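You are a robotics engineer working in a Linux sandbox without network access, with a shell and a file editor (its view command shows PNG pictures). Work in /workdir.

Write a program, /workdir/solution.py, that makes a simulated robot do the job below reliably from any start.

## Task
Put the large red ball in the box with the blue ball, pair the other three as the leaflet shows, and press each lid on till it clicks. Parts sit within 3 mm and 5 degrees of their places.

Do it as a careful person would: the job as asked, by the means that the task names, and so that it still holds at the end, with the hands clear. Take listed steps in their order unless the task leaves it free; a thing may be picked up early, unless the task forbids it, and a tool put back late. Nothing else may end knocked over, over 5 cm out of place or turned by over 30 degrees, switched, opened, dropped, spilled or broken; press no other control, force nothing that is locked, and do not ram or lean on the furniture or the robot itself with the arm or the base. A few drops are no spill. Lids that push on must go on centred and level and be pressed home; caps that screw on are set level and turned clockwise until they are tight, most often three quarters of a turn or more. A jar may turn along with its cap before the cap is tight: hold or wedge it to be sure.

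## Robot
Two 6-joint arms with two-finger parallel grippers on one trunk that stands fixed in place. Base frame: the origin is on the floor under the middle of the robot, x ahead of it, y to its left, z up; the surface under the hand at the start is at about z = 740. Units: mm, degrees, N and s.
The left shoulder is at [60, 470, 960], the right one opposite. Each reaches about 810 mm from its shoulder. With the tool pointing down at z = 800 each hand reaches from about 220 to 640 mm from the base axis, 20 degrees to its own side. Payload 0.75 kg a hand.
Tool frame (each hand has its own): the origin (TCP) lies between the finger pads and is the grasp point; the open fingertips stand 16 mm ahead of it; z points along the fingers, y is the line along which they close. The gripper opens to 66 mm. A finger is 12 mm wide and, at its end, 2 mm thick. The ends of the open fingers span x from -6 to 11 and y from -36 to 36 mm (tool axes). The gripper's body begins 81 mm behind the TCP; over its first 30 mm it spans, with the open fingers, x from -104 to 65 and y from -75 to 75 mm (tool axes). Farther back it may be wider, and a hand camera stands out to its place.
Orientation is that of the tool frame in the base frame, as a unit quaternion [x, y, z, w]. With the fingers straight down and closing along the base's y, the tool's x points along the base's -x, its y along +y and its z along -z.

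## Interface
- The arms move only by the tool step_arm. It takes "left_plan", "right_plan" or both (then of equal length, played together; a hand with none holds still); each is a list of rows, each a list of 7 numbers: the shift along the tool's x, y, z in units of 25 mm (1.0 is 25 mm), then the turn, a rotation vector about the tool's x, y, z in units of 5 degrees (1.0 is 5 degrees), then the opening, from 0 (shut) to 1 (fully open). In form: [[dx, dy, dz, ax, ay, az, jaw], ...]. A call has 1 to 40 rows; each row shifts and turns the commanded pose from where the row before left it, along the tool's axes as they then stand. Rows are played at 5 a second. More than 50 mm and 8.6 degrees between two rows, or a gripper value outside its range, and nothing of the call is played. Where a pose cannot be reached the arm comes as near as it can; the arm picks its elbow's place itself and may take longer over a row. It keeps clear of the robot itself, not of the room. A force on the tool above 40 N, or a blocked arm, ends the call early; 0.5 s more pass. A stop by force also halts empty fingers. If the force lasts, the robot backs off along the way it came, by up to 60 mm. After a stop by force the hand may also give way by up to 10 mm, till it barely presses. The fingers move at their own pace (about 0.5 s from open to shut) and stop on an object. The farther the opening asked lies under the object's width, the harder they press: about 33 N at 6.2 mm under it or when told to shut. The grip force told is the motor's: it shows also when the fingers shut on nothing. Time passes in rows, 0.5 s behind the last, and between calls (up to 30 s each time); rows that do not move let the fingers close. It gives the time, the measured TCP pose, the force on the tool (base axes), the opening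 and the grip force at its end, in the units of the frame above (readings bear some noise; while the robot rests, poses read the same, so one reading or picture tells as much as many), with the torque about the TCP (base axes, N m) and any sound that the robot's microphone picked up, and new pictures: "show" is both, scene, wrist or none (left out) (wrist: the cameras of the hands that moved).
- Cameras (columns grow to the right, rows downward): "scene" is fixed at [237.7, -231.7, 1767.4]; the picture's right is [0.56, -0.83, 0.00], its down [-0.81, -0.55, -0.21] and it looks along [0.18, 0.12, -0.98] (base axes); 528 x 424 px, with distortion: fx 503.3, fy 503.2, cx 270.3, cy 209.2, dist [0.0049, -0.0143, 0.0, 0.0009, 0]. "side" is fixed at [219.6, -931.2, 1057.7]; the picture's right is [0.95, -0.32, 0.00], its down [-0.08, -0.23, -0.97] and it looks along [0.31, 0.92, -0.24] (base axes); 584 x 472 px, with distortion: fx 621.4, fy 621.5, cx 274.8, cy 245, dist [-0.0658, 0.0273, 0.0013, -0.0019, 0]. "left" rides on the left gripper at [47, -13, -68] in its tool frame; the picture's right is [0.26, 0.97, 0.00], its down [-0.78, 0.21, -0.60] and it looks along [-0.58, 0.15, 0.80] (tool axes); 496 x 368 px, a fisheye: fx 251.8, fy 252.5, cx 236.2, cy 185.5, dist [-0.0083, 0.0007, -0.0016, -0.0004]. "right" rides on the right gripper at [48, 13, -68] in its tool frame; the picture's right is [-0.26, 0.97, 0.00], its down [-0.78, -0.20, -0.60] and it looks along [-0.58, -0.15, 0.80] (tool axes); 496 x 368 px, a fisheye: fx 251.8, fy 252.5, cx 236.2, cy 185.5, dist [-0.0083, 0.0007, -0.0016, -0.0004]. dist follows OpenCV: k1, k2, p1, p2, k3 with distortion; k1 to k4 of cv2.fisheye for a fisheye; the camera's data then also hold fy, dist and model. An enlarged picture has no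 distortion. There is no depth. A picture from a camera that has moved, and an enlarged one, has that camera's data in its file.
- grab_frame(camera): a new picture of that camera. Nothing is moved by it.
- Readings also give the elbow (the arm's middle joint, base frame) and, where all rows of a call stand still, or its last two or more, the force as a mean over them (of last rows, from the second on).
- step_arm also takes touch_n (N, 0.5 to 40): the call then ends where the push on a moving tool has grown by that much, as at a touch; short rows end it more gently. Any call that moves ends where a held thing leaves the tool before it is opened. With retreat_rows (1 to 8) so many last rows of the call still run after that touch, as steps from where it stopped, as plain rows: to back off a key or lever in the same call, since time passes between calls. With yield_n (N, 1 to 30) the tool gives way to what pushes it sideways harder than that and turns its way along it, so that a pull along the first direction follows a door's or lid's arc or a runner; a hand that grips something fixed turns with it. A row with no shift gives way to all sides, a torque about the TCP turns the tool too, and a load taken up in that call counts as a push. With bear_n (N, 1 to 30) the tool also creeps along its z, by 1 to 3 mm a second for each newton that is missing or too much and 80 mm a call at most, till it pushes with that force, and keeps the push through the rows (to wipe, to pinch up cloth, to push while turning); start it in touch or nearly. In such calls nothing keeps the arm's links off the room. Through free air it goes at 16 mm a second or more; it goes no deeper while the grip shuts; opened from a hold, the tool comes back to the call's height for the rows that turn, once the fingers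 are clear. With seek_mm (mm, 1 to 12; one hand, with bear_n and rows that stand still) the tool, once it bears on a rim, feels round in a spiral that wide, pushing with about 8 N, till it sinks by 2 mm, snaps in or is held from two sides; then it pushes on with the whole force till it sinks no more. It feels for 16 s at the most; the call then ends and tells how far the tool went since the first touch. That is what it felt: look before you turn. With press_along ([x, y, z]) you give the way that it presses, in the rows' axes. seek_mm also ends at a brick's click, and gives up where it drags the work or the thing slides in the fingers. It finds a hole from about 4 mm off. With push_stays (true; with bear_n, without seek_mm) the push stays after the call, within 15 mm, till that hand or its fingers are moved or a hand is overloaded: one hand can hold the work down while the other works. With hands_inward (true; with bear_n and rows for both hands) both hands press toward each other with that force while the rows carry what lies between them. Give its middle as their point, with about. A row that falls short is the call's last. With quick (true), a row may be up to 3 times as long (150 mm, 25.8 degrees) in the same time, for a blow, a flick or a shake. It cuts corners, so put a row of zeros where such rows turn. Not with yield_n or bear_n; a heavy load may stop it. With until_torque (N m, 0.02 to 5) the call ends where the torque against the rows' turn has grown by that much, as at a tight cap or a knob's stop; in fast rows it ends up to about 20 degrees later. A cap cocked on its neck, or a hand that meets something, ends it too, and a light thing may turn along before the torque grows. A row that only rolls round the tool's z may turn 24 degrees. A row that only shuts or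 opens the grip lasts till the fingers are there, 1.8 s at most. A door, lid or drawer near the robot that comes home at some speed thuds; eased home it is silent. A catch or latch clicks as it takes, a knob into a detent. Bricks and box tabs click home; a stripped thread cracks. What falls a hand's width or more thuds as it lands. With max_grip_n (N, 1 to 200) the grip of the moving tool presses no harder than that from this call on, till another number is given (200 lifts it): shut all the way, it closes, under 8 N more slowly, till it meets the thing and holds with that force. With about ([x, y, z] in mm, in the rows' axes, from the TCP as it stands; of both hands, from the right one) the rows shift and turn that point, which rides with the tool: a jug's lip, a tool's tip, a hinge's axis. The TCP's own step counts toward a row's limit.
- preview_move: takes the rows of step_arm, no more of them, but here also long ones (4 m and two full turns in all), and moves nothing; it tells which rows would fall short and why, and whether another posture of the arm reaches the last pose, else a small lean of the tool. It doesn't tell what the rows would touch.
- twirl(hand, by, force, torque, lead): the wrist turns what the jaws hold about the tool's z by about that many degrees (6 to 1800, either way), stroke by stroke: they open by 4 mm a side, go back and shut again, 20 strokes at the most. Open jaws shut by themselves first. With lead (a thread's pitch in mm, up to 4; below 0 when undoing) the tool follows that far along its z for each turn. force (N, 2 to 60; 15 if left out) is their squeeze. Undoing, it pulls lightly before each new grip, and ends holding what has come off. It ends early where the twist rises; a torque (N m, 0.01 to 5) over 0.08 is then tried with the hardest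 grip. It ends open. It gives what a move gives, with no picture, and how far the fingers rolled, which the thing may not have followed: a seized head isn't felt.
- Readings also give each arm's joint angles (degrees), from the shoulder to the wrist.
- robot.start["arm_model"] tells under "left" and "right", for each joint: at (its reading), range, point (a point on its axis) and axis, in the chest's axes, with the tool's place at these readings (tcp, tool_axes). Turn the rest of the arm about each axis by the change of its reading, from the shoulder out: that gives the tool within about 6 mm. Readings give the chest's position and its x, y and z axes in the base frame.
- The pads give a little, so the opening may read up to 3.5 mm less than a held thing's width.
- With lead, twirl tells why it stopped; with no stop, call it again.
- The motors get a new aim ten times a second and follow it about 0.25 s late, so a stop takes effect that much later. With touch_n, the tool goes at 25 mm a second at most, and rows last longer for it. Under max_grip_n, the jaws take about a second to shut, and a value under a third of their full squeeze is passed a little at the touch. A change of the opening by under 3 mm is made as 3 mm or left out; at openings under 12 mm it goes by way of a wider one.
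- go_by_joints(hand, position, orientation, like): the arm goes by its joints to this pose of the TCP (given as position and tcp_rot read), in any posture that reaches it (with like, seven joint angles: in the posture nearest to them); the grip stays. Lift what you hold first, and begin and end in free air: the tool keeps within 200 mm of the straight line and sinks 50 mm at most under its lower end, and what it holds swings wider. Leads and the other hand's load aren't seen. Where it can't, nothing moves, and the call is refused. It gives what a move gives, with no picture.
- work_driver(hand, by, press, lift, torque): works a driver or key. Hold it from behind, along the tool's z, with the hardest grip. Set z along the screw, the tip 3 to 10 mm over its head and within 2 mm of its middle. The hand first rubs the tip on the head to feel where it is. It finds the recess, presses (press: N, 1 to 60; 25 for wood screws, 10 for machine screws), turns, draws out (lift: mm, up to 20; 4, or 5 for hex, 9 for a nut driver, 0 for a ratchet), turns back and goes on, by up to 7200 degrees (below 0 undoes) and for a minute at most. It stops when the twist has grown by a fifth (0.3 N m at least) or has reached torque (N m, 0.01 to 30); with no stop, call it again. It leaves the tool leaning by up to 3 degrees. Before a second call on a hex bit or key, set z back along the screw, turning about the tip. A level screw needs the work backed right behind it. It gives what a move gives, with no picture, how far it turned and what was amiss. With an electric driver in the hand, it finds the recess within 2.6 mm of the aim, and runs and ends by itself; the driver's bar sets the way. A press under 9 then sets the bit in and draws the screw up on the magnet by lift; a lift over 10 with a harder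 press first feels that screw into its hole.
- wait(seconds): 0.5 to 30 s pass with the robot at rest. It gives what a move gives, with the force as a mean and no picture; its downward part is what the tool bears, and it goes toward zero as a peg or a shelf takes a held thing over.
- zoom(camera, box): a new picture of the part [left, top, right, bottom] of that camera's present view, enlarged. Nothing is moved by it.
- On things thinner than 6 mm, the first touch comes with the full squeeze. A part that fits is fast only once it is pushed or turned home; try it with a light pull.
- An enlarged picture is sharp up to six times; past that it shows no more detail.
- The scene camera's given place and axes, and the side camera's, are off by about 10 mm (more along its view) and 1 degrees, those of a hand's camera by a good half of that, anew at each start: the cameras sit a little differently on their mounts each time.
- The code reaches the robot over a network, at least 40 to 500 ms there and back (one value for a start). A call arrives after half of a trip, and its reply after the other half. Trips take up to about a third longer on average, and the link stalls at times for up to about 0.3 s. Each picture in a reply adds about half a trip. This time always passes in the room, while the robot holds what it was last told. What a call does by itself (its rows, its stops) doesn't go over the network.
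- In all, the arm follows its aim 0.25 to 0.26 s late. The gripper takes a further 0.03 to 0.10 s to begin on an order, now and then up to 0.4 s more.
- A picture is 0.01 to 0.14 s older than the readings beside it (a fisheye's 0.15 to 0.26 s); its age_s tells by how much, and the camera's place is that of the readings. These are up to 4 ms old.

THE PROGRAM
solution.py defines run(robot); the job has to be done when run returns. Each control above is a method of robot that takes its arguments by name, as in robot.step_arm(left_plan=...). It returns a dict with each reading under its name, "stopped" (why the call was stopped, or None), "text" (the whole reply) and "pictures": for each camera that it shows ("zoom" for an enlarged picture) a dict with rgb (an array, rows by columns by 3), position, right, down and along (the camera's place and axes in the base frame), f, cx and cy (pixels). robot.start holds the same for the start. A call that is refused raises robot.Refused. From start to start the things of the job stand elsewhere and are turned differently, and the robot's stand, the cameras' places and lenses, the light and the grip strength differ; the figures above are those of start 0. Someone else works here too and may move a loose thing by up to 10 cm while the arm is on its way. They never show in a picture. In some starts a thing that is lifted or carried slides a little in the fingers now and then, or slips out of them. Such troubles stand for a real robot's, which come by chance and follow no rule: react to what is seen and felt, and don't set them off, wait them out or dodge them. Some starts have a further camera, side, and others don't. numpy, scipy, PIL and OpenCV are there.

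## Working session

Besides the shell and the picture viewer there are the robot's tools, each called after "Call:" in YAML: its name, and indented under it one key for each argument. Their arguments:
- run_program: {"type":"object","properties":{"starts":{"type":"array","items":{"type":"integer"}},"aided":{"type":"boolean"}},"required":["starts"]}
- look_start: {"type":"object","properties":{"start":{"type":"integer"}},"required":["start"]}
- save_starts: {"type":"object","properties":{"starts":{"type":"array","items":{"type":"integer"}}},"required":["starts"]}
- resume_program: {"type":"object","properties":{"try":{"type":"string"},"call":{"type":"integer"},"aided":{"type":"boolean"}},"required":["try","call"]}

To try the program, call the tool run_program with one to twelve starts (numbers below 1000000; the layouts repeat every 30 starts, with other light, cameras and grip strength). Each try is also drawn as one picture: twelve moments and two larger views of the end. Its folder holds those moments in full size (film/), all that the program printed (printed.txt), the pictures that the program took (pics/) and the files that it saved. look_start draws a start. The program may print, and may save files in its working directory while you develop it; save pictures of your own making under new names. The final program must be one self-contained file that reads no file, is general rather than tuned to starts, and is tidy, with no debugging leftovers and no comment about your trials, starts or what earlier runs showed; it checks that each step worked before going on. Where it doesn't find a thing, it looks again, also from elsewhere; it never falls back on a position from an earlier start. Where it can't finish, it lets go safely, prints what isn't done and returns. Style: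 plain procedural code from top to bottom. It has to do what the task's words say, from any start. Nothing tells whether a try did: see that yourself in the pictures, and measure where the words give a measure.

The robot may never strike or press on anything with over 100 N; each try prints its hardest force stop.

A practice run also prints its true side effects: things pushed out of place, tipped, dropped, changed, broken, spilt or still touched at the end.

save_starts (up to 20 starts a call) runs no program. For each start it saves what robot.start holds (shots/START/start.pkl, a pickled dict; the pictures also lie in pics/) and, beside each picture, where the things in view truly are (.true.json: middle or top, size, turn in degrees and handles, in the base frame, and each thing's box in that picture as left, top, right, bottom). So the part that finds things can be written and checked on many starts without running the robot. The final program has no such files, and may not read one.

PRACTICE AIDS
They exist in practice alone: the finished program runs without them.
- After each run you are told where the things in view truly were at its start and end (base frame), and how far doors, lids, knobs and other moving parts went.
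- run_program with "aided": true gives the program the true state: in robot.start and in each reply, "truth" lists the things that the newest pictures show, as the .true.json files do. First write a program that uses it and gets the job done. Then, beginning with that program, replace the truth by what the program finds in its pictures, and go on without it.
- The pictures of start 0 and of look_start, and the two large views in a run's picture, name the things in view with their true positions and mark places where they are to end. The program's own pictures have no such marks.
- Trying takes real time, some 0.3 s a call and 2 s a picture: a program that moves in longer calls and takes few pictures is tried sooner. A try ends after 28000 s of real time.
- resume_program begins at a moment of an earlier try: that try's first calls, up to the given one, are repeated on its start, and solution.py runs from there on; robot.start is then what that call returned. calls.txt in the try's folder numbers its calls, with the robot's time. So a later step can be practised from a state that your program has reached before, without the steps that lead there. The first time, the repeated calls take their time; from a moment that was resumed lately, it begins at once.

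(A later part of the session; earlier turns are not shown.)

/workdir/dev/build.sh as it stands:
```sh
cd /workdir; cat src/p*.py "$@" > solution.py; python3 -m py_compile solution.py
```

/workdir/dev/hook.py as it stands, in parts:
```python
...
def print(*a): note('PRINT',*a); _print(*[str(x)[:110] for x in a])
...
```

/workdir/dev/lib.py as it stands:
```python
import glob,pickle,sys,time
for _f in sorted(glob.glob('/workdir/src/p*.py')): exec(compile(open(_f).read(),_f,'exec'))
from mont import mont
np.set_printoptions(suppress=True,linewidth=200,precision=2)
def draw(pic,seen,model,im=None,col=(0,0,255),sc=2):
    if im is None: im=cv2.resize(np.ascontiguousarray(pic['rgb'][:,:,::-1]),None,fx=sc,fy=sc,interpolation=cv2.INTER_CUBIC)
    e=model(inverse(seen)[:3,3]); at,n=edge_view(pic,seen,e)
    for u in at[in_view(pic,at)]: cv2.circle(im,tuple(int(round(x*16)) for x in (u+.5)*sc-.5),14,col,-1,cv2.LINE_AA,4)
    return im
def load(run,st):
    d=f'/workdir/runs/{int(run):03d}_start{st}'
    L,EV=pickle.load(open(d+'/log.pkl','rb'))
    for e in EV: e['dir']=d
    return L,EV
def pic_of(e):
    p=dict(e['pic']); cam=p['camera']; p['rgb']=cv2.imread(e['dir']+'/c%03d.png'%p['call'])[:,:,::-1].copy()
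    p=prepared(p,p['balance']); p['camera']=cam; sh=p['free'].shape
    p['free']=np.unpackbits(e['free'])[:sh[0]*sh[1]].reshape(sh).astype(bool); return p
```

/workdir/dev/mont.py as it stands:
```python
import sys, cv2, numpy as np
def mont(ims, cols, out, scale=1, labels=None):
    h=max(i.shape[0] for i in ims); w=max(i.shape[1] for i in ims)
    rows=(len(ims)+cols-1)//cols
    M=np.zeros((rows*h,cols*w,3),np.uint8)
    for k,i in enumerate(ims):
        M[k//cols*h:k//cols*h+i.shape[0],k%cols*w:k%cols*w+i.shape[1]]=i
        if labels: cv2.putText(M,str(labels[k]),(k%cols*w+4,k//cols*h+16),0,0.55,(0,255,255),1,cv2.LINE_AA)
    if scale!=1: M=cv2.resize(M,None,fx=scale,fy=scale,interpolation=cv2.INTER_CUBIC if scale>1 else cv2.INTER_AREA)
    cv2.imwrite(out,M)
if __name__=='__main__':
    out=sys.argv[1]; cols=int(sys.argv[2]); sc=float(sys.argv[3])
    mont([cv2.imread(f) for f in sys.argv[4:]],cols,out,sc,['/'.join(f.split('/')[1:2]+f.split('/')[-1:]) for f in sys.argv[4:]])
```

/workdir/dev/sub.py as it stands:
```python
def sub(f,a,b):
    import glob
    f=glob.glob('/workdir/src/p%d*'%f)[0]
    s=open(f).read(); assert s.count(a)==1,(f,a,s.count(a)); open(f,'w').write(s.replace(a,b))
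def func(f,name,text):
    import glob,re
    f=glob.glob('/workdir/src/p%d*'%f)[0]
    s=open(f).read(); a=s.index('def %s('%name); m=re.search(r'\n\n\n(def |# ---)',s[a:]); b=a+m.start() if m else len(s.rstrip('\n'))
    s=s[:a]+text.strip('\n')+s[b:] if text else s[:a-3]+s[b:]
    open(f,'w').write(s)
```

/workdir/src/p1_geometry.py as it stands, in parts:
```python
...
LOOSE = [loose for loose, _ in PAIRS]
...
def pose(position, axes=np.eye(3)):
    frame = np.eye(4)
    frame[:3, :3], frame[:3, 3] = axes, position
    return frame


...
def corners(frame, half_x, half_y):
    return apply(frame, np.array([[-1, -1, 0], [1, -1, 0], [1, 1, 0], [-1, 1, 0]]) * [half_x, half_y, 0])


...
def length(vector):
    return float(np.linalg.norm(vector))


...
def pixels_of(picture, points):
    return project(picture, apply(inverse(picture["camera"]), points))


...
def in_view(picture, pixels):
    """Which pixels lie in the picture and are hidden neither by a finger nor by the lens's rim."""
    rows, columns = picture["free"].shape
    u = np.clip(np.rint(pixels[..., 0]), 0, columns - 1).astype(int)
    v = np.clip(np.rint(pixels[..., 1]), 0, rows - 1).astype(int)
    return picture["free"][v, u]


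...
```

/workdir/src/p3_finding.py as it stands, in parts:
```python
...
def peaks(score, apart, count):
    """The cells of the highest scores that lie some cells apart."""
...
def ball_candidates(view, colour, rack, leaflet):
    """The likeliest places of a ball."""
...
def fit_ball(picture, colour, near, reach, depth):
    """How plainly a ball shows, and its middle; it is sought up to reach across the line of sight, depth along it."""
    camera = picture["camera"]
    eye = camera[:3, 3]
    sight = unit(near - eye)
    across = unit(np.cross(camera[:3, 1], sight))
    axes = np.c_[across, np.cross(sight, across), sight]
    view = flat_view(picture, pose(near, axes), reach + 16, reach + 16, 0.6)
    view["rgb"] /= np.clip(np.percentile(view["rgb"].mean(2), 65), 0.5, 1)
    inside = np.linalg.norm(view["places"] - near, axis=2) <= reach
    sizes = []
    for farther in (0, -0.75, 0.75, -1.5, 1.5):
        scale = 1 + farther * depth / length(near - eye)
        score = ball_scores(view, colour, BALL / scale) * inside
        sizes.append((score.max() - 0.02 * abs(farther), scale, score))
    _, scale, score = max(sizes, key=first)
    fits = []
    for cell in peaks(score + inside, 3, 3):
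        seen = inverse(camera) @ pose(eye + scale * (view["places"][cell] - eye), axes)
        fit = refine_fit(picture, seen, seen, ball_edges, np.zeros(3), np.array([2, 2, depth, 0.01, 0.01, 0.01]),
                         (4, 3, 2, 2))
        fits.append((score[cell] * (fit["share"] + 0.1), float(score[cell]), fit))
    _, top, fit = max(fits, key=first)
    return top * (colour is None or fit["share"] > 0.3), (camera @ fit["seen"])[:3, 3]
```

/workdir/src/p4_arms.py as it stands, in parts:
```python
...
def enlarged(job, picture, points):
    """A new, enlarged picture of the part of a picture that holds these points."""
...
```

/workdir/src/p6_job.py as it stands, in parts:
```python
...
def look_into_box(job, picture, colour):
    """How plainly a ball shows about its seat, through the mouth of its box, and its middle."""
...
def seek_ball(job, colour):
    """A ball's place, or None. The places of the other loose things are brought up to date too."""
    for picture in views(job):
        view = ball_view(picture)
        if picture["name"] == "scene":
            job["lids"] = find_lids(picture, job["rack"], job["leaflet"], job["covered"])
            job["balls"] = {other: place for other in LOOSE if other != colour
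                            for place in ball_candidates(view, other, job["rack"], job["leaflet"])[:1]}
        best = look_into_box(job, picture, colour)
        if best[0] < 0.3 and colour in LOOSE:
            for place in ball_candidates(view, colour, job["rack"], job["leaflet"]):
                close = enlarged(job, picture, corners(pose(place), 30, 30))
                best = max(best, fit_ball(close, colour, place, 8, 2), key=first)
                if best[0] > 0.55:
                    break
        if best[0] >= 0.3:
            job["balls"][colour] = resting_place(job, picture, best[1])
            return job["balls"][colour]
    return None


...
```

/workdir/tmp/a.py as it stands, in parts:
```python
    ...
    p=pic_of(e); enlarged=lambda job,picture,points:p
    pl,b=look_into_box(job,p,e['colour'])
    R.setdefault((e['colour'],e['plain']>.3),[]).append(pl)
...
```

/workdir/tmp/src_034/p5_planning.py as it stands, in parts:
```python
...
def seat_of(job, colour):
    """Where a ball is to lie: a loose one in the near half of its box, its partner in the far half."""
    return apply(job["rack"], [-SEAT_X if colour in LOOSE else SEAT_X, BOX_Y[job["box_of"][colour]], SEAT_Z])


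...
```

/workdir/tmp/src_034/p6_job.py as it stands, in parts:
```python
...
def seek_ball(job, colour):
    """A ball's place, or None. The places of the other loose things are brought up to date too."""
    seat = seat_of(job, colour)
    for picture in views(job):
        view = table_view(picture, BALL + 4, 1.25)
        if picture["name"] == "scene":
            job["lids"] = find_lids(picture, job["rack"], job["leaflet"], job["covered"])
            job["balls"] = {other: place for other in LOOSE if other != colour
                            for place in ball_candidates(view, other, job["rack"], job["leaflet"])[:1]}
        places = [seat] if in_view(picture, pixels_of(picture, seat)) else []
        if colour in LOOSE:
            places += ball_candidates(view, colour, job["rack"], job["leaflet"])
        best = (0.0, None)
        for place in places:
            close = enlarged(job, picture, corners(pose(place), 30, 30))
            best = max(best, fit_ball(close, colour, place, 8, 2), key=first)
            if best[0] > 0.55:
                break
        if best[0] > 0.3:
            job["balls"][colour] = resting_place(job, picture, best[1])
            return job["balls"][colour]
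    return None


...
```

View /workdir/tmp/m.png

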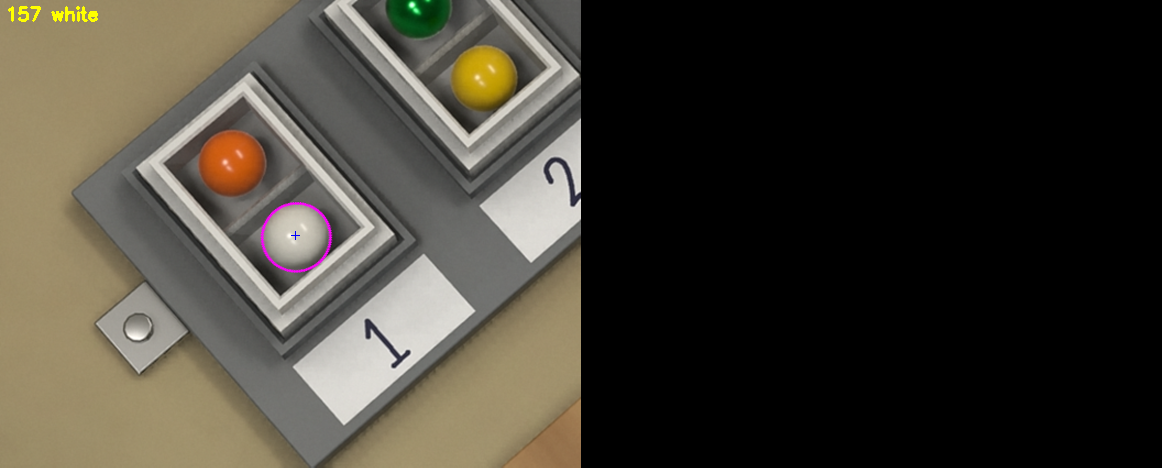

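```bash
cd /workdir && python3 - <<'E'
import sys; sys.path.insert(0,'dev')
from sub import *
sub(3,'''    fits = []
    for cell in peaks(score + inside, 3, 3):
''','''    cells, fits = peaks(score + inside, 3, 3), []
    for cell, reaches in [(cell, (4, 3, 2, 2)) for cell in cells] + [(cells[0], (11, 7, 4, 3, 2, 2))]:
''')
sub(3,'''np.array([2, 2, depth, 0.01, 0.01, 0.01]),
                         (4, 3, 2, 2))''','''np.array([2, 2, depth, 0.01, 0.01, 0.01]),
                         reaches)''')
E
python3 tmp/a.py | grep white
python3 - <<'E'
import sys; sys.path.insert(0,'dev')
from sub import *
func(6,'look_into_box','')
sub(6,'''        best = look_into_box(job, picture, colour)
        if best[0] < 0.3 and colour in LOOSE:
            for place in ball_candidates(view, colour, job["rack"], job["leaflet"]):
                close = enlarged(job, picture, corners(pose(place), 30, 30))
                best = max(best, fit_ball(close, colour, place, 8, 2), key=first)
                if best[0] > 0.55:
                    break
        if best[0] >= 0.3:
''','''        places = [seat] if in_view(picture, pixels_of(picture, seat)) else []
        if colour in LOOSE:
            places += ball_candidates(view, colour, job["rack"], job["leaflet"])
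        best = (0.0, None)
        for place in places:
            close = enlarged(job, picture, corners(pose(place), 30, 30))
            best = max(best, fit_ball(close, colour, place, 8, 2), key=first)
            if best[0] > 0.55:
                break
        if best[0] > 0.3:
''')
sub(6,'''brought up to date too."""
''','''brought up to date too."""
    seat = seat_of(job, colour)
''')
E
sh dev/build.sh dev/hook.py
cat > tmp/b.py <<'E'
import sys,re; sys.path.insert(0,'/workdir/dev')
exec(open('/workdir/dev/lib.py').read())
D=[]
for run,sts in ((34,(31,32,33,34,35,36,38,39,44,45)),):
 for st in sts:
  L,EV=load(run,st)
  for e in [e for e in EV if e['kind']=='ball']:
    p=pic_of(e); pl,b=fit_ball(p,e['colour'],e['near'],e['reach'],e['depth'])
    d=length(b-e['ball']) if e['ball'] is not None else 0
    D.append(d)
    if d>0.9 or abs(pl-e['plain'])>0.15: print(run,st,e['pic']['call'],e['colour'],e['reach'],round(e['plain'],2),round(pl,2),None if e['ball'] is None else e['ball']-e['near'],b-e['near'])
print(len(D),np.percentile(D,[50,90,99]))
E
python3 tmp/b.py
```

```text
32 white 0.79 0.0 [-0.34  0.19] [ 2.69 -0.34]
32 white 0.79 0.0 [-0.35  0.19] [ 2.63 -0.36]
37 white 0.74 0.52 [-0.51  0.36] [-0.5   0.38]
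37 white 0.74 0.52 [-0.51  0.36] [-0.5   0.38]
('white', np.False_) [0. 0. 0.]
('white', np.True_) [0.   0.81 0.88]
34 32 86 yellow 6 0.33 0.36 [ 1.17  0.38 -1.91] [0.74 0.34 0.28]
34 34 79 yellow 6 0.4 0.4 [ 0.41 -0.49 -0.25] [ 0.14 -0.13  1.77]
34 34 188 black 8 0.62 0.66 [ 0.47  0.16 -0.19] [-0.26 -0.49 -0.83]
34 38 157 green 8 0.62 0.62 [ 0.54  0.19 -1.14] [ 0.11 -0.45 -0.66]
34 38 165 black 8 0.57 0.57 [-0.84  0.07  0.07] [-0.01 -0.61 -0.47]
34 39 245 None 7 0.37 0.37 [ 0.67 -0.11  0.16] [-0.92 -0.23 -0.36]
34 44 45 red 8 0.71 0.71 [-0.26 -0.7  -4.06] [-0.27 -1.72 -5.93]
487 [0.   0.01 1.17]
```

```bash
cd /workdir && cat > tmp/b.py <<'E'
import sys,re; sys.path.insert(0,'/workdir/dev')
exec(open('/workdir/dev/lib.py').read())
R={}; rf=refine_fit; S=[]
def refine_fit(*a):
    f=rf(*a); S.append((round(f['share'],2),(a[0]['camera']@a[1])[:3,3],(a[0]['camera']@f['seen'])[:3,3])); return f
for run,sts in ((34,(31,32,33,34,35,36,37,38,39,44,45)),(33,(21,23,25,27,28,29))):
 for st in sts:
  L,EV=load(run,st)
  for e in [e for e in EV if e['kind']=='ball' and e['plain']>.12 and e['colour']]:
    p=pic_of(e); S.clear(); pl,b=fit_ball(p,e['colour'],e['near'],e['reach'],e['depth'])
    R.setdefault((e['reach'],e['colour'],bool(e['near'][2]>762.9)),[]).append((max(s[0] for s in S),pl))
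    if st==32 and e['pic']['call']==157: print([(s[0],s[1]-e['near'],s[2]-e['near']) for s in S])
for k in sorted(R): print(k,len(R[k]),*np.percentile(R[k],[0,20,50],axis=0).T)
E
python3 tmp/b.py
```

```text
[(np.float64(0.72), array([-0.,  0.,  0.]), array([-0.3 ,  0.18, -0.18])), (np.float64(0.23), array([2.02, 0.57, 0.53]), array([ 2.41, -0.14,  0.61])), (np.float64(0.24), array([-1.68,  0.73, -0.51]), array([-1.73,  1.06, -0.58])), (np.float64(0.72), array([-0.,  0.,  0.]), array([-0.3 ,  0.18, -0.18]))]
(3, 'pink', True) 1 [0.44 0.44 0.44] [0.14 0.14 0.14]
(3, 'white', True) 4 [0.66 0.71 0.81] [0.14 0.15 0.22]
(5, 'pink', False) 31 [0.48 0.6  0.72] [0.45 0.59 0.71]
(5, 'red', False) 25 [0.61 0.65 0.73] [0.39 0.51 0.59]
(5, 'white', False) 31 [0.54 0.68 0.75] [0.47 0.56 0.64]
(5, 'yellow', False) 24 [0.61 0.68 0.72] [0.62 0.64 0.67]
(6, 'pink', True) 36 [0.31 0.63 0.76] [0.14 0.38 0.41]
(6, 'red', True) 34 [0.49 0.6  0.68] [0.13 0.29 0.32]
(6, 'white', True) 33 [0.3  0.73 0.83] [0.23 0.39 0.43]
(6, 'yellow', True) 34 [0.58 0.69 0.8 ] [0.3  0.34 0.36]
(8, 'black', True) 19 [0.51 0.53 0.55] [0.45 0.52 0.56]
(8, 'blue', True) 20 [0.46 0.56 0.61] [0.67 0.74 0.8 ]
(8, 'green', True) 20 [0.49 0.5  0.54] [0.51 0.58 0.65]
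(8, 'orange', True) 20 [0.54 0.59 0.72] [0.69 0.77 0.8 ]
(8, 'pink', False) 19 [0.76 0.85 0.91] [0.58 0.84 0.86]
(8, 'pink', True) 46 [0.63 0.68 0.72] [0.59 0.59 0.85]
(8, 'red', False) 18 [0.33 0.39 0.48] [0.61 0.67 0.71]
(8, 'red', True) 37 [0.43 0.54 0.57] [0.6  0.66 0.72]
(8, 'white', False) 20 [0.72 0.8  0.9 ] [0.56 0.88 0.9 ]
(8, 'white', True) 37 [0.58 0.76 0.81] [0.72 0.8  0.84]
(8, 'yellow', False) 17 [0.72 0.79 0.84] [0.58 0.7  0.72]
(8, 'yellow', True) 37 [0.6  0.7  0.77] [0.67 0.76 0.78]
(10, 'pink', False) 19 [0.61 0.66 0.74] [0.7  0.84 0.86]
(10, 'pink', True) 9 [0.82 0.84 0.89] [0.72 0.74 0.75]
(10, 'red', False) 18 [0.69 0.81 0.9 ] [0.55 0.67 0.72]
(10, 'white', False) 20 [0.66 0.83 0.91] [0.35 0.85 0.9 ]
(10, 'yellow', False) 17 [0.76 0.82 0.85] [0.7  0.77 0.8 ]
```

```bash
cd /workdir && python3 - <<'E'
import sys; sys.path.insert(0,'dev')
from sub import *
sub(3,'''    cells, fits = peaks(score + inside, 3, 3), []
    for cell, reaches in [(cell, (4, 3, 2, 2)) for cell in cells] + [(cells[0], (11, 7, 4, 3, 2, 2))]:
''','''    fits = []
    for cell in peaks(score + inside, 3, 4):
''')
sub(3,'''np.array([2, 2, depth, 0.01, 0.01, 0.01]),
                         reaches)''','''np.array([2, 2, depth, 0.01, 0.01, 0.01]),
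                         (4, 3, 2, 2))''')
E
sh dev/build.sh dev/hook.py
```

```text
(no output)
```

Call:
run_program:
  starts: [30,37,67,90,93,120,157]
  aided: true

```text
start 30: the program ran to its end; ended at 778 s after 312 calls; force stops 0; side effects: none; picture: runs/038_start30/film.png
truly, at the start (base frame, mm): sample box middle [485.0, 30.0, 759.0], turned -90.0 degrees; large ball middle [502.0, 30.0, 763.0], turned -90.0 degrees; sample box middle [485.0, -50.0, 759.0], turned -90.0 degrees; large ball middle [502.0, -50.0, 763.0], turned -90.0 degrees; sample box middle [485.0, -130.0, 759.0], turned -90.0 degrees; large ball middle [502.0, -130.0, 763.0], turned -90.0 degrees; sample box middle [485.0, -210.0, 759.0], turned -90.0 degrees; large ball middle [502.0, -210.0, 763.0], turned -90.0 degrees; large ball middle [326.0, -252.0, 751.0], turned 107.0 degrees; large ball middle [266.0, -34.0, 751.0], turned -162.0 degrees; large ball middle [393.0, -124.0, 751.0], turned -92.0 degrees; large ball middle [416.0, 63.0, 759.0], turned 115.0 degrees; box lid middle [492.0, 176.0, 749.0], turned -94.0 degrees; box lid middle [320.0, -156.0, 749.0], turned -69.0 degrees; box lid middle [413.0, -344.0, 749.0], turned 77.0 degrees; box lid middle [529.0, -318.0, 749.0], turned 5.0 degrees
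truly, at the end (base frame, mm): sample box middle [485.0, 30.0, 759.0], turned -90.0 degrees; large ball middle [501.0, 31.0, 763.0], turned -90.0 degrees; sample box middle [485.0, -50.0, 759.0], turned -90.0 degrees; large ball middle [501.0, -51.0, 763.0], turned -90.0 degrees; sample box middle [485.0, -130.0, 759.0], turned -90.0 degrees; large ball middle [501.0, -130.0, 763.0], turned -90.0 degrees; sample box middle [485.0, -210.0, 759.0], turned -90.0 degrees; large ball middle [501.0, -210.0, 763.0], turned -90.0 degrees; large ball middle [468.0, 30.0, 763.0], turned -45.0 degrees; large ball middle [469.0, -51.0, 763.0], turned -10.0 degrees; large ball middle [468.0, -130.0, 763.0], turned 58.0 degrees; large ball middle [468.0, -210.0, 763.0], turned -132.0 degrees; box lid middle [485.0, 30.0, 772.0], turned -90.0 degrees; box lid middle [485.0, -50.0, 772.0], turned 90.0 degrees; box lid middle [485.0, -210.0, 772.0], turned 90.0 degrees; box lid middle [485.0, -130.0, 772.0], turned -90.0 degrees

start 37: the program ran to its end; ended at 1086 s after 440 calls; force stops 0; side effects: none; picture: runs/038_start37/film.png
truly, at the start (base frame, mm): sample box middle [535.0, 130.0, 759.0], turned -90.0 degrees; large ball middle [552.0, 130.0, 763.0], turned -90.0 degrees; sample box middle [535.0, 50.0, 759.0], turned -90.0 degrees; large ball middle [552.0, 50.0, 763.0], turned -90.0 degrees; sample box middle [535.0, -30.0, 759.0], turned -90.0 degrees; large ball middle [552.0, -30.0, 763.0], turned -90.0 degrees; sample box middle [535.0, -110.0, 759.0], turned -90.0 degrees; large ball middle [552.0, -110.0, 763.0], turned -90.0 degrees; large ball middle [608.0, -59.0, 751.0], turned -149.0 degrees; large ball middle [323.0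, 24.0, 751.0], turned 6.0 degrees; large ball middle [377.0, 15.0, 757.0], turned -68.0 degrees; large ball middle [298.0, 129.0, 751.0], turned 116.0 degrees; box lid middle [352.0, -42.0, 749.0], turned -90.0 degrees; box lid middle [409.0, -135.0, 749.0], turned -93.0 degrees; box lid middle [460.0, -232.0, 749.0], turned -15.0 degrees; box lid middle [548.0, -234.0, 749.0], turned 22.0 degrees
truly, at the end (base frame, mm): sample box middle [535.0, 130.0, 759.0], turned -90.0 degrees; large ball middle [551.0, 130.0, 763.0], turned -90.0 degrees; sample box middle [535.0, 50.0, 759.0], turned -90.0 degrees; large ball middle [551.0, 50.0, 763.0], turned -90.0 degrees; sample box middle [535.0, -30.0, 759.0], turned -90.0 degrees; large ball middle [552.0, -30.0, 763.0], turned -91.0 degrees; sample box middle [535.0, -110.0, 759.0], turned -90.0 degrees; large ball middle [551.0, -110.0, 763.0], turned -90.0 degrees; large ball middle [518.0, 130.0, 763.0], turned 8.0 degrees; large ball middle [519.0, 50.0, 763.0], turned 157.0 degrees; large ball middle [518.0, -30.0, 763.0], turned 84.0 degrees; large ball middle [518.0, -110.0, 763.0], turned -153.0 degrees; box lid middle [535.0, 130.0, 772.0], turned -90.0 degrees; box lid middle [535.0, 50.0, 772.0], turned 90.0 degrees; box lid middle [535.0, -30.0, 772.0], turned -90.0 degrees; box lid middle [535.0, -110.0, 773.0], turned -90.0 degrees

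start 67: the program ran to its end; ended at 1044 s after 382 calls; force stops 0; side effects: none; picture: runs/038_start67/film.png
truly, at the start (base frame, mm): sample box middle [535.0, 130.0, 759.0], turned -90.0 degrees; large ball middle [552.0, 130.0, 763.0], turned -90.0 degrees; sample box middle [535.0, 50.0, 759.0], turned -90.0 degrees; large ball middle [552.0, 50.0, 763.0], turned -90.0 degrees; sample box middle [535.0, -30.0, 759.0], turned -90.0 degrees; large ball middle [552.0, -30.0, 763.0], turned -90.0 degrees; sample box middle [535.0, -110.0, 759.0], turned -90.0 degrees; large ball middle [552.0, -110.0, 763.0], turned -90.0 degrees; large ball middle [608.0, -59.0, 751.0], turned -149.0 degrees; large ball middle [323.0, 24.0, 751.0], turned 6.0 degrees; large ball middle [377.0, 15.0, 757.0], turned -68.0 degrees; large ball middle [298.0, 129.0, 751.0], turned 116.0 degrees; box lid middle [352.0, -42.0, 749.0], turned -90.0 degrees; box lid middle [409.0, -135.0, 749.0], turned -93.0 degrees; box lid middle [460.0, -232.0, 749.0], turned -15.0 degrees; box lid middle [548.0, -234.0, 749.0], turned 22.0 degrees
truly, at the end (base frame, mm): sample box middle [535.0, 130.0, 759.0], turned -90.0 degrees; large ball middle [551.0, 130.0, 763.0], turned -90.0 degrees; sample box middle [535.0, 50.0, 759.0], turned -90.0 degrees; large ball middle [551.0, 50.0, 763.0], turned -90.0 degrees; sample box middle [535.0, -31.0, 759.0], turned -90.0 degrees; large ball middle [551.0, -31.0, 763.0], turned -90.0 degrees; sample box middle [535.0, -110.0, 759.0], turned -90.0 degrees; large ball middle [551.0, -110.0, 763.0], turned -90.0 degrees; large ball middle [518.0, 131.0, 763.0], turned 9.0 degrees; large ball middle [518.0, 49.0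, 763.0], turned 157.0 degrees; large ball middle [517.0, -31.0, 763.0], turned 10.0 degrees; large ball middle [518.0, -110.0, 763.0], turned -157.0 degrees; box lid middle [535.0, 130.0, 772.0], turned -90.0 degrees; box lid middle [535.0, 50.0, 772.0], turned 90.0 degrees; box lid middle [535.0, -110.0, 772.0], turned 90.0 degrees; box lid middle [535.0, -31.0, 772.0], turned -90.0 degrees

start 90: the program ran to its end; ended at 760 s after 308 calls; force stops 0; side effects: none; picture: runs/038_start90/film.png
truly, at the start (base frame, mm): sample box middle [485.0, 30.0, 759.0], turned -90.0 degrees; large ball middle [502.0, 30.0, 763.0], turned -90.0 degrees; sample box middle [485.0, -50.0, 759.0], turned -90.0 degrees; large ball middle [502.0, -50.0, 763.0], turned -90.0 degrees; sample box middle [485.0, -130.0, 759.0], turned -90.0 degrees; large ball middle [502.0, -130.0, 763.0], turned -90.0 degrees; sample box middle [485.0, -210.0, 759.0], turned -90.0 degrees; large ball middle [502.0, -210.0, 763.0], turned -90.0 degrees; large ball middle [326.0, -252.0, 751.0], turned 107.0 degrees; large ball middle [266.0, -34.0, 751.0], turned -162.0 degrees; large ball middle [393.0, -124.0, 751.0], turned -92.0 degrees; large ball middle [416.0, 63.0, 759.0], turned 115.0 degrees; box lid middle [492.0, 176.0, 749.0], turned -94.0 degrees; box lid middle [320.0, -156.0, 749.0], turned -69.0 degrees; box lid middle [413.0, -344.0, 749.0], turned 77.0 degrees; box lid middle [529.0, -318.0, 749.0], turned 5.0 degrees
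truly, at the end (base frame, mm): sample box middle [485.0, 30.0, 759.0], turned -90.0 degrees; large ball middle [501.0, 30.0, 763.0], turned -90.0 degrees; sample box middle [485.0, -50.0, 759.0], turned -90.0 degrees; large ball middle [501.0, -51.0, 763.0], turned -90.0 degrees; sample box middle [485.0, -130.0, 759.0], turned -90.0 degrees; large ball middle [501.0, -130.0, 763.0], turned -90.0 degrees; sample box middle [485.0, -210.0, 759.0], turned -90.0 degrees; large ball middle [501.0, -210.0, 763.0], turned -90.0 degrees; large ball middle [468.0, 30.0, 763.0], turned -44.0 degrees; large ball middle [468.0, -51.0, 763.0], turned 51.0 degrees; large ball middle [468.0, -131.0, 763.0], turned 59.0 degrees; large ball middle [468.0, -209.0, 763.0], turned -133.0 degrees; box lid middle [485.0, 30.0, 772.0], turned -90.0 degrees; box lid middle [485.0, -50.0, 772.0], turned 90.0 degrees; box lid middle [485.0, -130.0, 772.0], turned 90.0 degrees; box lid middle [485.0, -210.0, 772.0], turned -90.0 degrees

start 93: the program ran to its end; ended at 761 s after 308 calls; force stops 0; side effects: none; picture: runs/038_start93/film.png
truly, at the start (base frame, mm): sample box middle [485.0, 30.0, 759.0], turned -90.0 degrees; large ball middle [502.0, 30.0, 763.0], turned -90.0 degrees; sample box middle [485.0, -50.0, 759.0], turned -90.0 degrees; large ball middle [502.0, -50.0, 763.0], turned -90.0 degrees; sample box middle [485.0, -130.0, 759.0], turned -90.0 degrees; large ball middle [502.0, -130.0, 763.0], turned -90.0 degrees; sample box middle [485.0, -210.0, 759.0], turned -90.0 degrees; large ball middle [502.0, -210.0, 763.0], turned -90.0 degrees; large ball middle [505.0, -322.0, 751.0], turned 42.0 degrees; large ball middle [328.0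, 181.0, 751.0], turned -160.0 degrees; large ball middle [345.0, -153.0, 751.0], turned -54.0 degrees; large ball middle [273.0, -32.0, 751.0], turned -112.0 degrees; box lid middle [357.0, -108.0, 749.0], turned -96.0 degrees; box lid middle [306.0, -214.0, 749.0], turned 121.0 degrees; box lid middle [457.0, -352.0, 749.0], turned -104.0 degrees; box lid middle [584.0, -138.0, 749.0], turned 5.0 degrees
truly, at the end (base frame, mm): sample box middle [485.0, 30.0, 759.0], turned -90.0 degrees; large ball middle [502.0, 30.0, 763.0], turned -90.0 degrees; sample box middle [485.0, -50.0, 759.0], turned -90.0 degrees; large ball middle [501.0, -50.0, 763.0], turned -90.0 degrees; sample box middle [485.0, -130.0, 759.0], turned -90.0 degrees; large ball middle [501.0, -131.0, 763.0], turned -90.0 degrees; sample box middle [485.0, -210.0, 759.0], turned -90.0 degrees; large ball middle [501.0, -210.0, 763.0], turned -90.0 degrees; large ball middle [468.0, 30.0, 763.0], turned -137.0 degrees; large ball middle [467.0, -51.0, 763.0], turned -7.0 degrees; large ball middle [467.0, -130.0, 763.0], turned 18.0 degrees; large ball middle [468.0, -210.0, 763.0], turned 41.0 degrees; box lid middle [484.0, -50.0, 773.0], turned 90.0 degrees; box lid middle [485.0, -210.0, 772.0], turned 90.0 degrees; box lid middle [485.0, -130.0, 772.0], turned -90.0 degrees; box lid middle [485.0, 30.0, 772.0], turned -90.0 degrees

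start 120: the program ran to its end; ended at 700 s after 287 calls; force stops 0; side effects: none; picture: runs/038_start120/film.png
truly, at the start (base frame, mm): sample box middle [485.0, 30.0, 759.0], turned -90.0 degrees; large ball middle [502.0, 30.0, 763.0], turned -90.0 degrees; sample box middle [485.0, -50.0, 759.0], turned -90.0 degrees; large ball middle [502.0, -50.0, 763.0], turned -90.0 degrees; sample box middle [485.0, -130.0, 759.0], turned -90.0 degrees; large ball middle [502.0, -130.0, 763.0], turned -90.0 degrees; sample box middle [485.0, -210.0, 759.0], turned -90.0 degrees; large ball middle [502.0, -210.0, 763.0], turned -90.0 degrees; large ball middle [326.0, -252.0, 751.0], turned 107.0 degrees; large ball middle [266.0, -34.0, 751.0], turned -162.0 degrees; large ball middle [393.0, -124.0, 751.0], turned -92.0 degrees; large ball middle [416.0, 63.0, 759.0], turned 115.0 degrees; box lid middle [492.0, 176.0, 749.0], turned -94.0 degrees; box lid middle [320.0, -156.0, 749.0], turned -69.0 degrees; box lid middle [413.0, -344.0, 749.0], turned 77.0 degrees; box lid middle [529.0, -318.0, 749.0], turned 5.0 degrees
truly, at the end (base frame, mm): sample box middle [485.0, 30.0, 759.0], turned -90.0 degrees; large ball middle [501.0, 30.0, 763.0], turned -90.0 degrees; sample box middle [485.0, -50.0, 759.0], turned -90.0 degrees; large ball middle [501.0, -50.0, 763.0], turned -90.0 degrees; sample box middle [485.0, -130.0, 759.0], turned -90.0 degrees; large ball middle [501.0, -130.0, 763.0], turned -90.0 degrees; sample box middle [485.0, -210.0, 759.0], turned -90.0 degrees; large ball middle [502.0, -210.0, 763.0], turned -90.0 degrees; large ball middle [467.0, 30.0, 763.0], turned -45.0 degrees; large ball middle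 [468.0, -50.0, 763.0], turned -172.0 degrees; large ball middle [468.0, -131.0, 763.0], turned 59.0 degrees; large ball middle [469.0, -209.0, 763.0], turned 46.0 degrees; box lid middle [485.0, 31.0, 773.0], turned -90.0 degrees; box lid middle [485.0, -209.0, 773.0], turned -90.0 degrees; box lid middle [485.0, -50.0, 772.0], turned -90.0 degrees; box lid middle [485.0, -130.0, 772.0], turned -90.0 degrees

start 157: the program ran to its end; ended at 927 s after 361 calls; force stops 0; side effects: none; picture: runs/038_start157/film.png
truly, at the start (base frame, mm): sample box middle [535.0, 130.0, 759.0], turned -90.0 degrees; large ball middle [552.0, 130.0, 763.0], turned -90.0 degrees; sample box middle [535.0, 50.0, 759.0], turned -90.0 degrees; large ball middle [552.0, 50.0, 763.0], turned -90.0 degrees; sample box middle [535.0, -30.0, 759.0], turned -90.0 degrees; large ball middle [552.0, -30.0, 763.0], turned -90.0 degrees; sample box middle [535.0, -110.0, 759.0], turned -90.0 degrees; large ball middle [552.0, -110.0, 763.0], turned -90.0 degrees; large ball middle [608.0, -59.0, 751.0], turned -149.0 degrees; large ball middle [323.0, 24.0, 751.0], turned 6.0 degrees; large ball middle [377.0, 15.0, 757.0], turned -68.0 degrees; large ball middle [298.0, 129.0, 751.0], turned 116.0 degrees; box lid middle [352.0, -42.0, 749.0], turned -90.0 degrees; box lid middle [409.0, -135.0, 749.0], turned -93.0 degrees; box lid middle [460.0, -232.0, 749.0], turned -15.0 degrees; box lid middle [548.0, -234.0, 749.0], turned 22.0 degrees
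truly, at the end (base frame, mm): sample box middle [535.0, 130.0, 759.0], turned -90.0 degrees; large ball middle [551.0, 130.0, 763.0], turned -90.0 degrees; sample box middle [535.0, 50.0, 759.0], turned -90.0 degrees; large ball middle [551.0, 50.0, 763.0], turned -90.0 degrees; sample box middle [535.0, -30.0, 759.0], turned -90.0 degrees; large ball middle [551.0, -30.0, 763.0], turned -90.0 degrees; sample box middle [535.0, -110.0, 759.0], turned -90.0 degrees; large ball middle [551.0, -110.0, 763.0], turned -90.0 degrees; large ball middle [518.0, 130.0, 763.0], turned 29.0 degrees; large ball middle [516.0, 50.0, 763.0], turned -142.0 degrees; large ball middle [518.0, -30.0, 763.0], turned 11.0 degrees; large ball middle [518.0, -111.0, 763.0], turned -162.0 degrees; box lid middle [535.0, 130.0, 772.0], turned -90.0 degrees; box lid middle [535.0, 50.0, 772.0], turned 90.0 degrees; box lid middle [535.0, -110.0, 772.0], turned 90.0 degrees; box lid middle [535.0, -30.0, 772.0], turned -90.0 degrees
```

```bash
cd /workdir && wc -l src/*.py && cat dev/build.sh && ls runs | tail -10 && cat runs/038_start157/notes.txt | head -120
```

```text
  222 src/p1_geometry.py
  202 src/p2_edges.py
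  276 src/p3_finding.py
  379 src/p4_arms.py
  189 src/p5_planning.py
  466 src/p6_job.py
 1734 total
cd /workdir; cat src/p*.py "$@" > solution.py; python3 -m py_compile solution.py
034_start39
034_start44
034_start45
038_start120
038_start157
038_start30
038_start37
038_start67
038_start90
038_start93
[10] sight True 0.80 1094 [-0.5 -17.1 0.5 0.2 -1.2 0.7]
[12] sight True 0.78 834 [-1.9 -0.9 0.2 -0. -0.3 -0.4]
[14] sight True 0.71 1002 [-0.2 -0.2 -0.5 -0.2 -0.1 0.1]
[16] sight True 0.75 953 [-0.4 0.2 -0.5 0.4 0.4 0.1]
[18] sight True 0.82 1046 [0.7 -0. 0.1 0.4 0. 0.2]
[20] sight True 0.81 779 [0.1 -0.4 0.3 0. 0. 0. ]
[20] CAL left [-9.6 -22.3 1. 0.4 0.1 0.3 1.6 -1.1 -0.7 -0.1 0. -0.8 0.4 0. ]
[24] sight True 0.83 1072 [1. -18.7 -0.6 -0.8 1.6 1. ]
[26] sight True 0.82 747 [0.6 -1.1 -0.5 0.3 -0. 0.2]
[28] sight True 0.75 967 [0.6 0.1 0. 0.4 0.2 -0.1]
[30] sight True 0.82 883 [-0.7 -0.9 -0.2 -0.4 0.3 0.1]
[32] sight True 0.83 872 [-0.5 0.9 0.3 0.3 -0.1 0.3]
[34] sight True 0.83 761 [-1. 0.3 -0.3 -0.1 0.1 0.1]
[34] CAL right [8.2 -18.1 3.4 0.1 0. 0.2 1. 1.5 -1.2 -0.2 -0. 1.2 -0.2 -0.2]
[34] SETUP [533.4 -3.5] 0.54 {'red': 2, 'blue': 2, 'yellow': 1, 'green': 1, 'white': 0, 'orange': 0, 'pink': 3, 'black': 3} [703. 37.]
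[37] lid 0.84 [549. -247. 749.] [-9.4 1.1 -0.3 -0. 0. -0.9]
[37] lid 0.74 [460. -247. 749.] [9.2 2. -0.3 -0. -0. -2.1]
[37] lid 0.59 [351. -58. 749.] [-0.6 6.2 -0.2 0. 0. 0.6]
[37] lid 0.71 [409. -150. 749.] [-1.5 8.3 -0.3 0. -0. -2.2]
[38] ball red 0.00 [517. -44. 763.] [7.6 2. 0.5]
[39] ball red 0.63 [375. -1. 755.] [-0.2 -0.4 -0.7]
[39] SEEK red (([375., -4., 751.]), ([-142.2, 39.9, -12. ]))
[39] PICK_BALL left red [375. -4. 746.] [0. 0.] q [-54. 67. 47. -2. 68. -128.]
[44] ball red 0.75 [375. -4. 751.] [0.6 5. 5.2]
[47] ball red 0.63 [376. 1. 756.] [0.8 -1.3 1.9]
[49] settle 2 [-0.7 0.6 -1.2 0.1 0. 0. ]
[50] ball red 0.65 [377. -0. 758.] [-1.1 1. -0.7]
[52] grip 20.20 28.80
[52] PUT_BALL left red [519. -45. 773.] [4. -3.] q [-50. 72. 37. 12. 44. 154.]
[57] sight True 0.80 543 [-0.4 -0.7 -0.3 -0.1 -0.2 -0.1]
[57] ball red 0.36 [517. -44. 789.] [0.1 -0. -0.5]
[57] held [-0.2 -0. -4.1]
[59] settle 2 [-0.3 -0. -0. -0.1 0.1 -0. ]
[60] sight True 0.79 523 [-0.1 -0. -0.5 0.1 -0.2 -0.1]
[60] ball red 0.33 [517. -44. 777.] [0.2 0.2 -0.9]
[60] held [-0.4 -0. -3.7]
[60] LETGO 25.00
[65] lid 0.78 [549. -247. 749.] [-9.1 1.1 -0.3 -0. 0. -1.2]
[65] lid 0.64 [460. -246. 749.] [9.5 2.2 -0.2 -0. -0. -1.9]
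[65] lid 0.63 [352. -58. 749.] [-0.4 6.5 -0.2 0. 0. 0.7]
[65] lid 0.70 [408. -150. 749.] [-1.6 6.4 -0.3 0. 0. -2.1]
[66] ball red 0.67 [517. -44. 763.] [-0.1 -0.9 -1.2]
[66] SEEK red (([517., -44., 763.]), ([-0.4, -0. , 0. ]))
[67] lid 0.82 [549. -247. 749.] [-9.4 1. -0.3 -0. 0. -1.6]
[67] lid 0.64 [459. -247. 749.] [8.9 2.4 -0.3 -0. -0. -1.4]
[67] lid 0.58 [351. -58. 749.] [-0.7 4.5 -0.2 0. -0. 0.5]
[67] lid 0.73 [409. -150. 749.] [-1.3 8.3 -0.3 0. -0. -1.9]
[68] ball yellow 0.00 [517. 36. 763.] [7.3 1.5 0.6]
[69] ball yellow 0.64 [321. 10. 755.] [-0.2 0.7 -1.8]
[69] SEEK yellow (([321., 9., 751.]), ([-195.3, -27.3, -12. ]))
[69] PICK_BALL right yellow [321. 9. 746.] [0. 0.] q [63. 68. 45. -1. 66. 64.]
[73] ball yellow 0.78 [321. 9. 751.] [-0.2 -0.8 -1.1]
[76] ball yellow 0.65 [321. 8. 750.] [0.5 1.3 0.5]
[78] grip 20.20 29.80
[78] PUT_BALL right yellow [519. 38. 773.] [5. 3.] q [54. 72. 40. -26. 34. -139.]
[83] sight True 0.80 397 [0.6 0.9 0.5 0.1 -0.2 0.1]
[83] ball yellow 0.31 [517. 37. 790.] [-0.7 0. -0.1]
[83] held [-0.5 -0. -4.7]
[84] settle 1 [-0.3 -0.1 -0.4 -0.1 0.1 0. ]
[85] sight True 0.80 446 [-0.5 -0.2 -0.6 0.1 -0.1 0. ]
[85] ball yellow 0.35 [516. 36. 776.] [-0.9 -0.5 1.1]
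[85] held [-0.2 -0. -6. ]
[85] LETGO 25.00
[90] lid 0.80 [549. -247. 749.] [-9.4 1.1 -0.3 -0. 0. -1.4]
[90] lid 0.71 [459. -247. 749.] [8.3 2.3 -0.3 -0. -0. -1.4]
[90] lid 0.63 [352. -58. 749.] [-0.5 6.4 -0.2 0. -0. 0.6]
[90] lid 0.76 [409. -150. 749.] [-1.4 8.4 -0.3 0. -0. -2.2]
[91] ball yellow 0.75 [517. 36. 763.] [-1.8 -0.3 0.3]
[91] SEEK yellow (([515., 36., 763.]), ([-1.7, -0.4, 0. ]))
[92] lid 0.81 [549. -247. 749.] [-9.2 1.1 -0.3 -0. 0. -1.4]
[92] lid 0.72 [460. -247. 749.] [9. 2.2 -0.3 -0. -0. -1.4]
[92] lid 0.63 [351. -58. 749.] [-0.5 6.4 -0.3 0. -0. 0.2]
[92] lid 0.71 [409. -150. 749.] [-1.3 8.3 -0.3 0. -0. -2. ]
[93] ball white 0.00 [516. 116. 763.] [-0.6 1.5 -0.7]
[94] ball white 0.00 [325. -48. 755.] [0.3 0.5 -0.7]
[95] ball white 0.69 [608. -72. 755.] [-2.1 1.9 -2.5]
[95] SEEK white (([607., -71., 751.]), ([91.1, -187.7, -12. ]))
[95] PICK_BALL right white [609. -70. 747.] [4. 3.] q [38. 75. 36. -1. 37. 6.]
[99] ball white 0.57 [607. -71. 751.] [0. -0.8 1. ]
[102] ball white 0.48 [607. -72. 752.] [1.6 1.4 0.6]
[104] grip 20.20 28.40
[104] SET_DOWN right [349. 1. 746.] [0. 0.] q [60. 69. 41. -1. 68. 61.]
[108] settle 1 [-1. -0.6 -0.6 -0.2 0.3 0. ]
[109] touch set_down went [2. 1.6 -2.5] miss [0.9 1. 1.9]
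[109] LETGO 29.20
[113] lid 0.83 [549. -247. 749.] [-9. 1. -0.3 -0. 0. -1.3]
[113] lid 0.65 [460. -247. 749.] [9.1 2.3 -0.3 -0. -0. -2.1]
[113] lid 0.60 [351. -58. 749.] [-0.6 6.2 -0.2 0. -0. 0.6]
[113] lid 0.76 [409. -149. 749.] [-1.4 8.7 -0.3 0. -0. -2. ]
[113] lid 0.25 [516. 30. 774.] [-9.7 -6. 0.5 0.1 -0.4 -0.9]
[114] ball white 0.00 [516. 116. 763.] [-0.6 1.4 -0.7]
[115] ball white 0.66 [349. 1. 755.] [-0.2 2. -2. ]
[115] SEEK white (([349., 2., 751.]), ([-166.8, -114.5, -12. ]))
[115] PICK_BALL left white [349. 2. 746.] [0. 0.] q [-56. 63. 53. -1. 64. -55.]
[120] ball white 0.83 [349. 2. 751.] [0.9 -0.8 1.4]
[123] ball white 0.76 [350. 1. 752.] [-0. -0.2 -0.1]
[125] grip 20.20 29.00
[125] PUT_BALL left white [518. 117. 773.] [4. 2.] q [-46. 62. 56. 33. 59. 87.]
[130] sight True 0.82 299 [0.4 0.6 0.2 0. -0.3 -0. ]
[130] ball white 0.42 [516. 115. 789.] [0.5 0.3 -0.7]
[130] held [0.1 -0. -3.6]
[132] settle 2 [-0.6 0.3 0.2 -0. 0.1 0.3]
[133] sight True 0.79 294 [0.4 0.1 0.2 0.1 -0.3 -0. ]
[133] ball white 0.46 [515. 116. 777.] [0.4 0.3 -0.4]
[133] held [0.3 -0. -3.9]
[133] LETGO 25.00
[137] lid 0.79 [549. -248. 749.] [-8.9 0.8 -0.3 -0. 0. -1.8]
[137] lid 0.61 [459. -247. 749.] [9.1 2.8 -0.3 -0. -0. -1.2]
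[137] lid 0.59 [351. -58. 749.] [-0.6 6.3 -0.2 0. -0. 0.2]
[137] lid 0.73 [409. -149. 749.] [-1.3 8.6 -0.3 0. -0. -1.9]
[138] ball white 0.73 [516. 116. 763.] [-0.8 0.8 0.7]
[138] SEEK white (([515., 117., 763.]), ([-0.7, 0.4, 0. ]))
[139] lid 0.77 [549. -247. 749.] [-9.2 1. -0.3 -0. 0. -1.3]
[139] lid 0.74 [460. -246. 749.] [9.3 2.5 -0.2 -0. -0. -1.7]
[139] lid 0.66 [351. -58. 749.] [-0.6 6.4 -0.3 0. -0. 0.2]
[139] lid 0.77 [409. -149. 749.] [-1.2 6.5 -0.3 0. 0. -2.4]
[139] lid 0.29 [535. 29. 777.] [-4. -9.2 3. -0.6 0. 3. ]
[140] ball pink 0.00 [518. -124. 763.] [7.5 1.3 0.6]
[141] ball pink 0.84 [296. 114. 755.] [-0.5 0.8 -1.1]
[141] SEEK pink (([295., 113., 751.]), ([-223.2, 237. , -12. ]))
```

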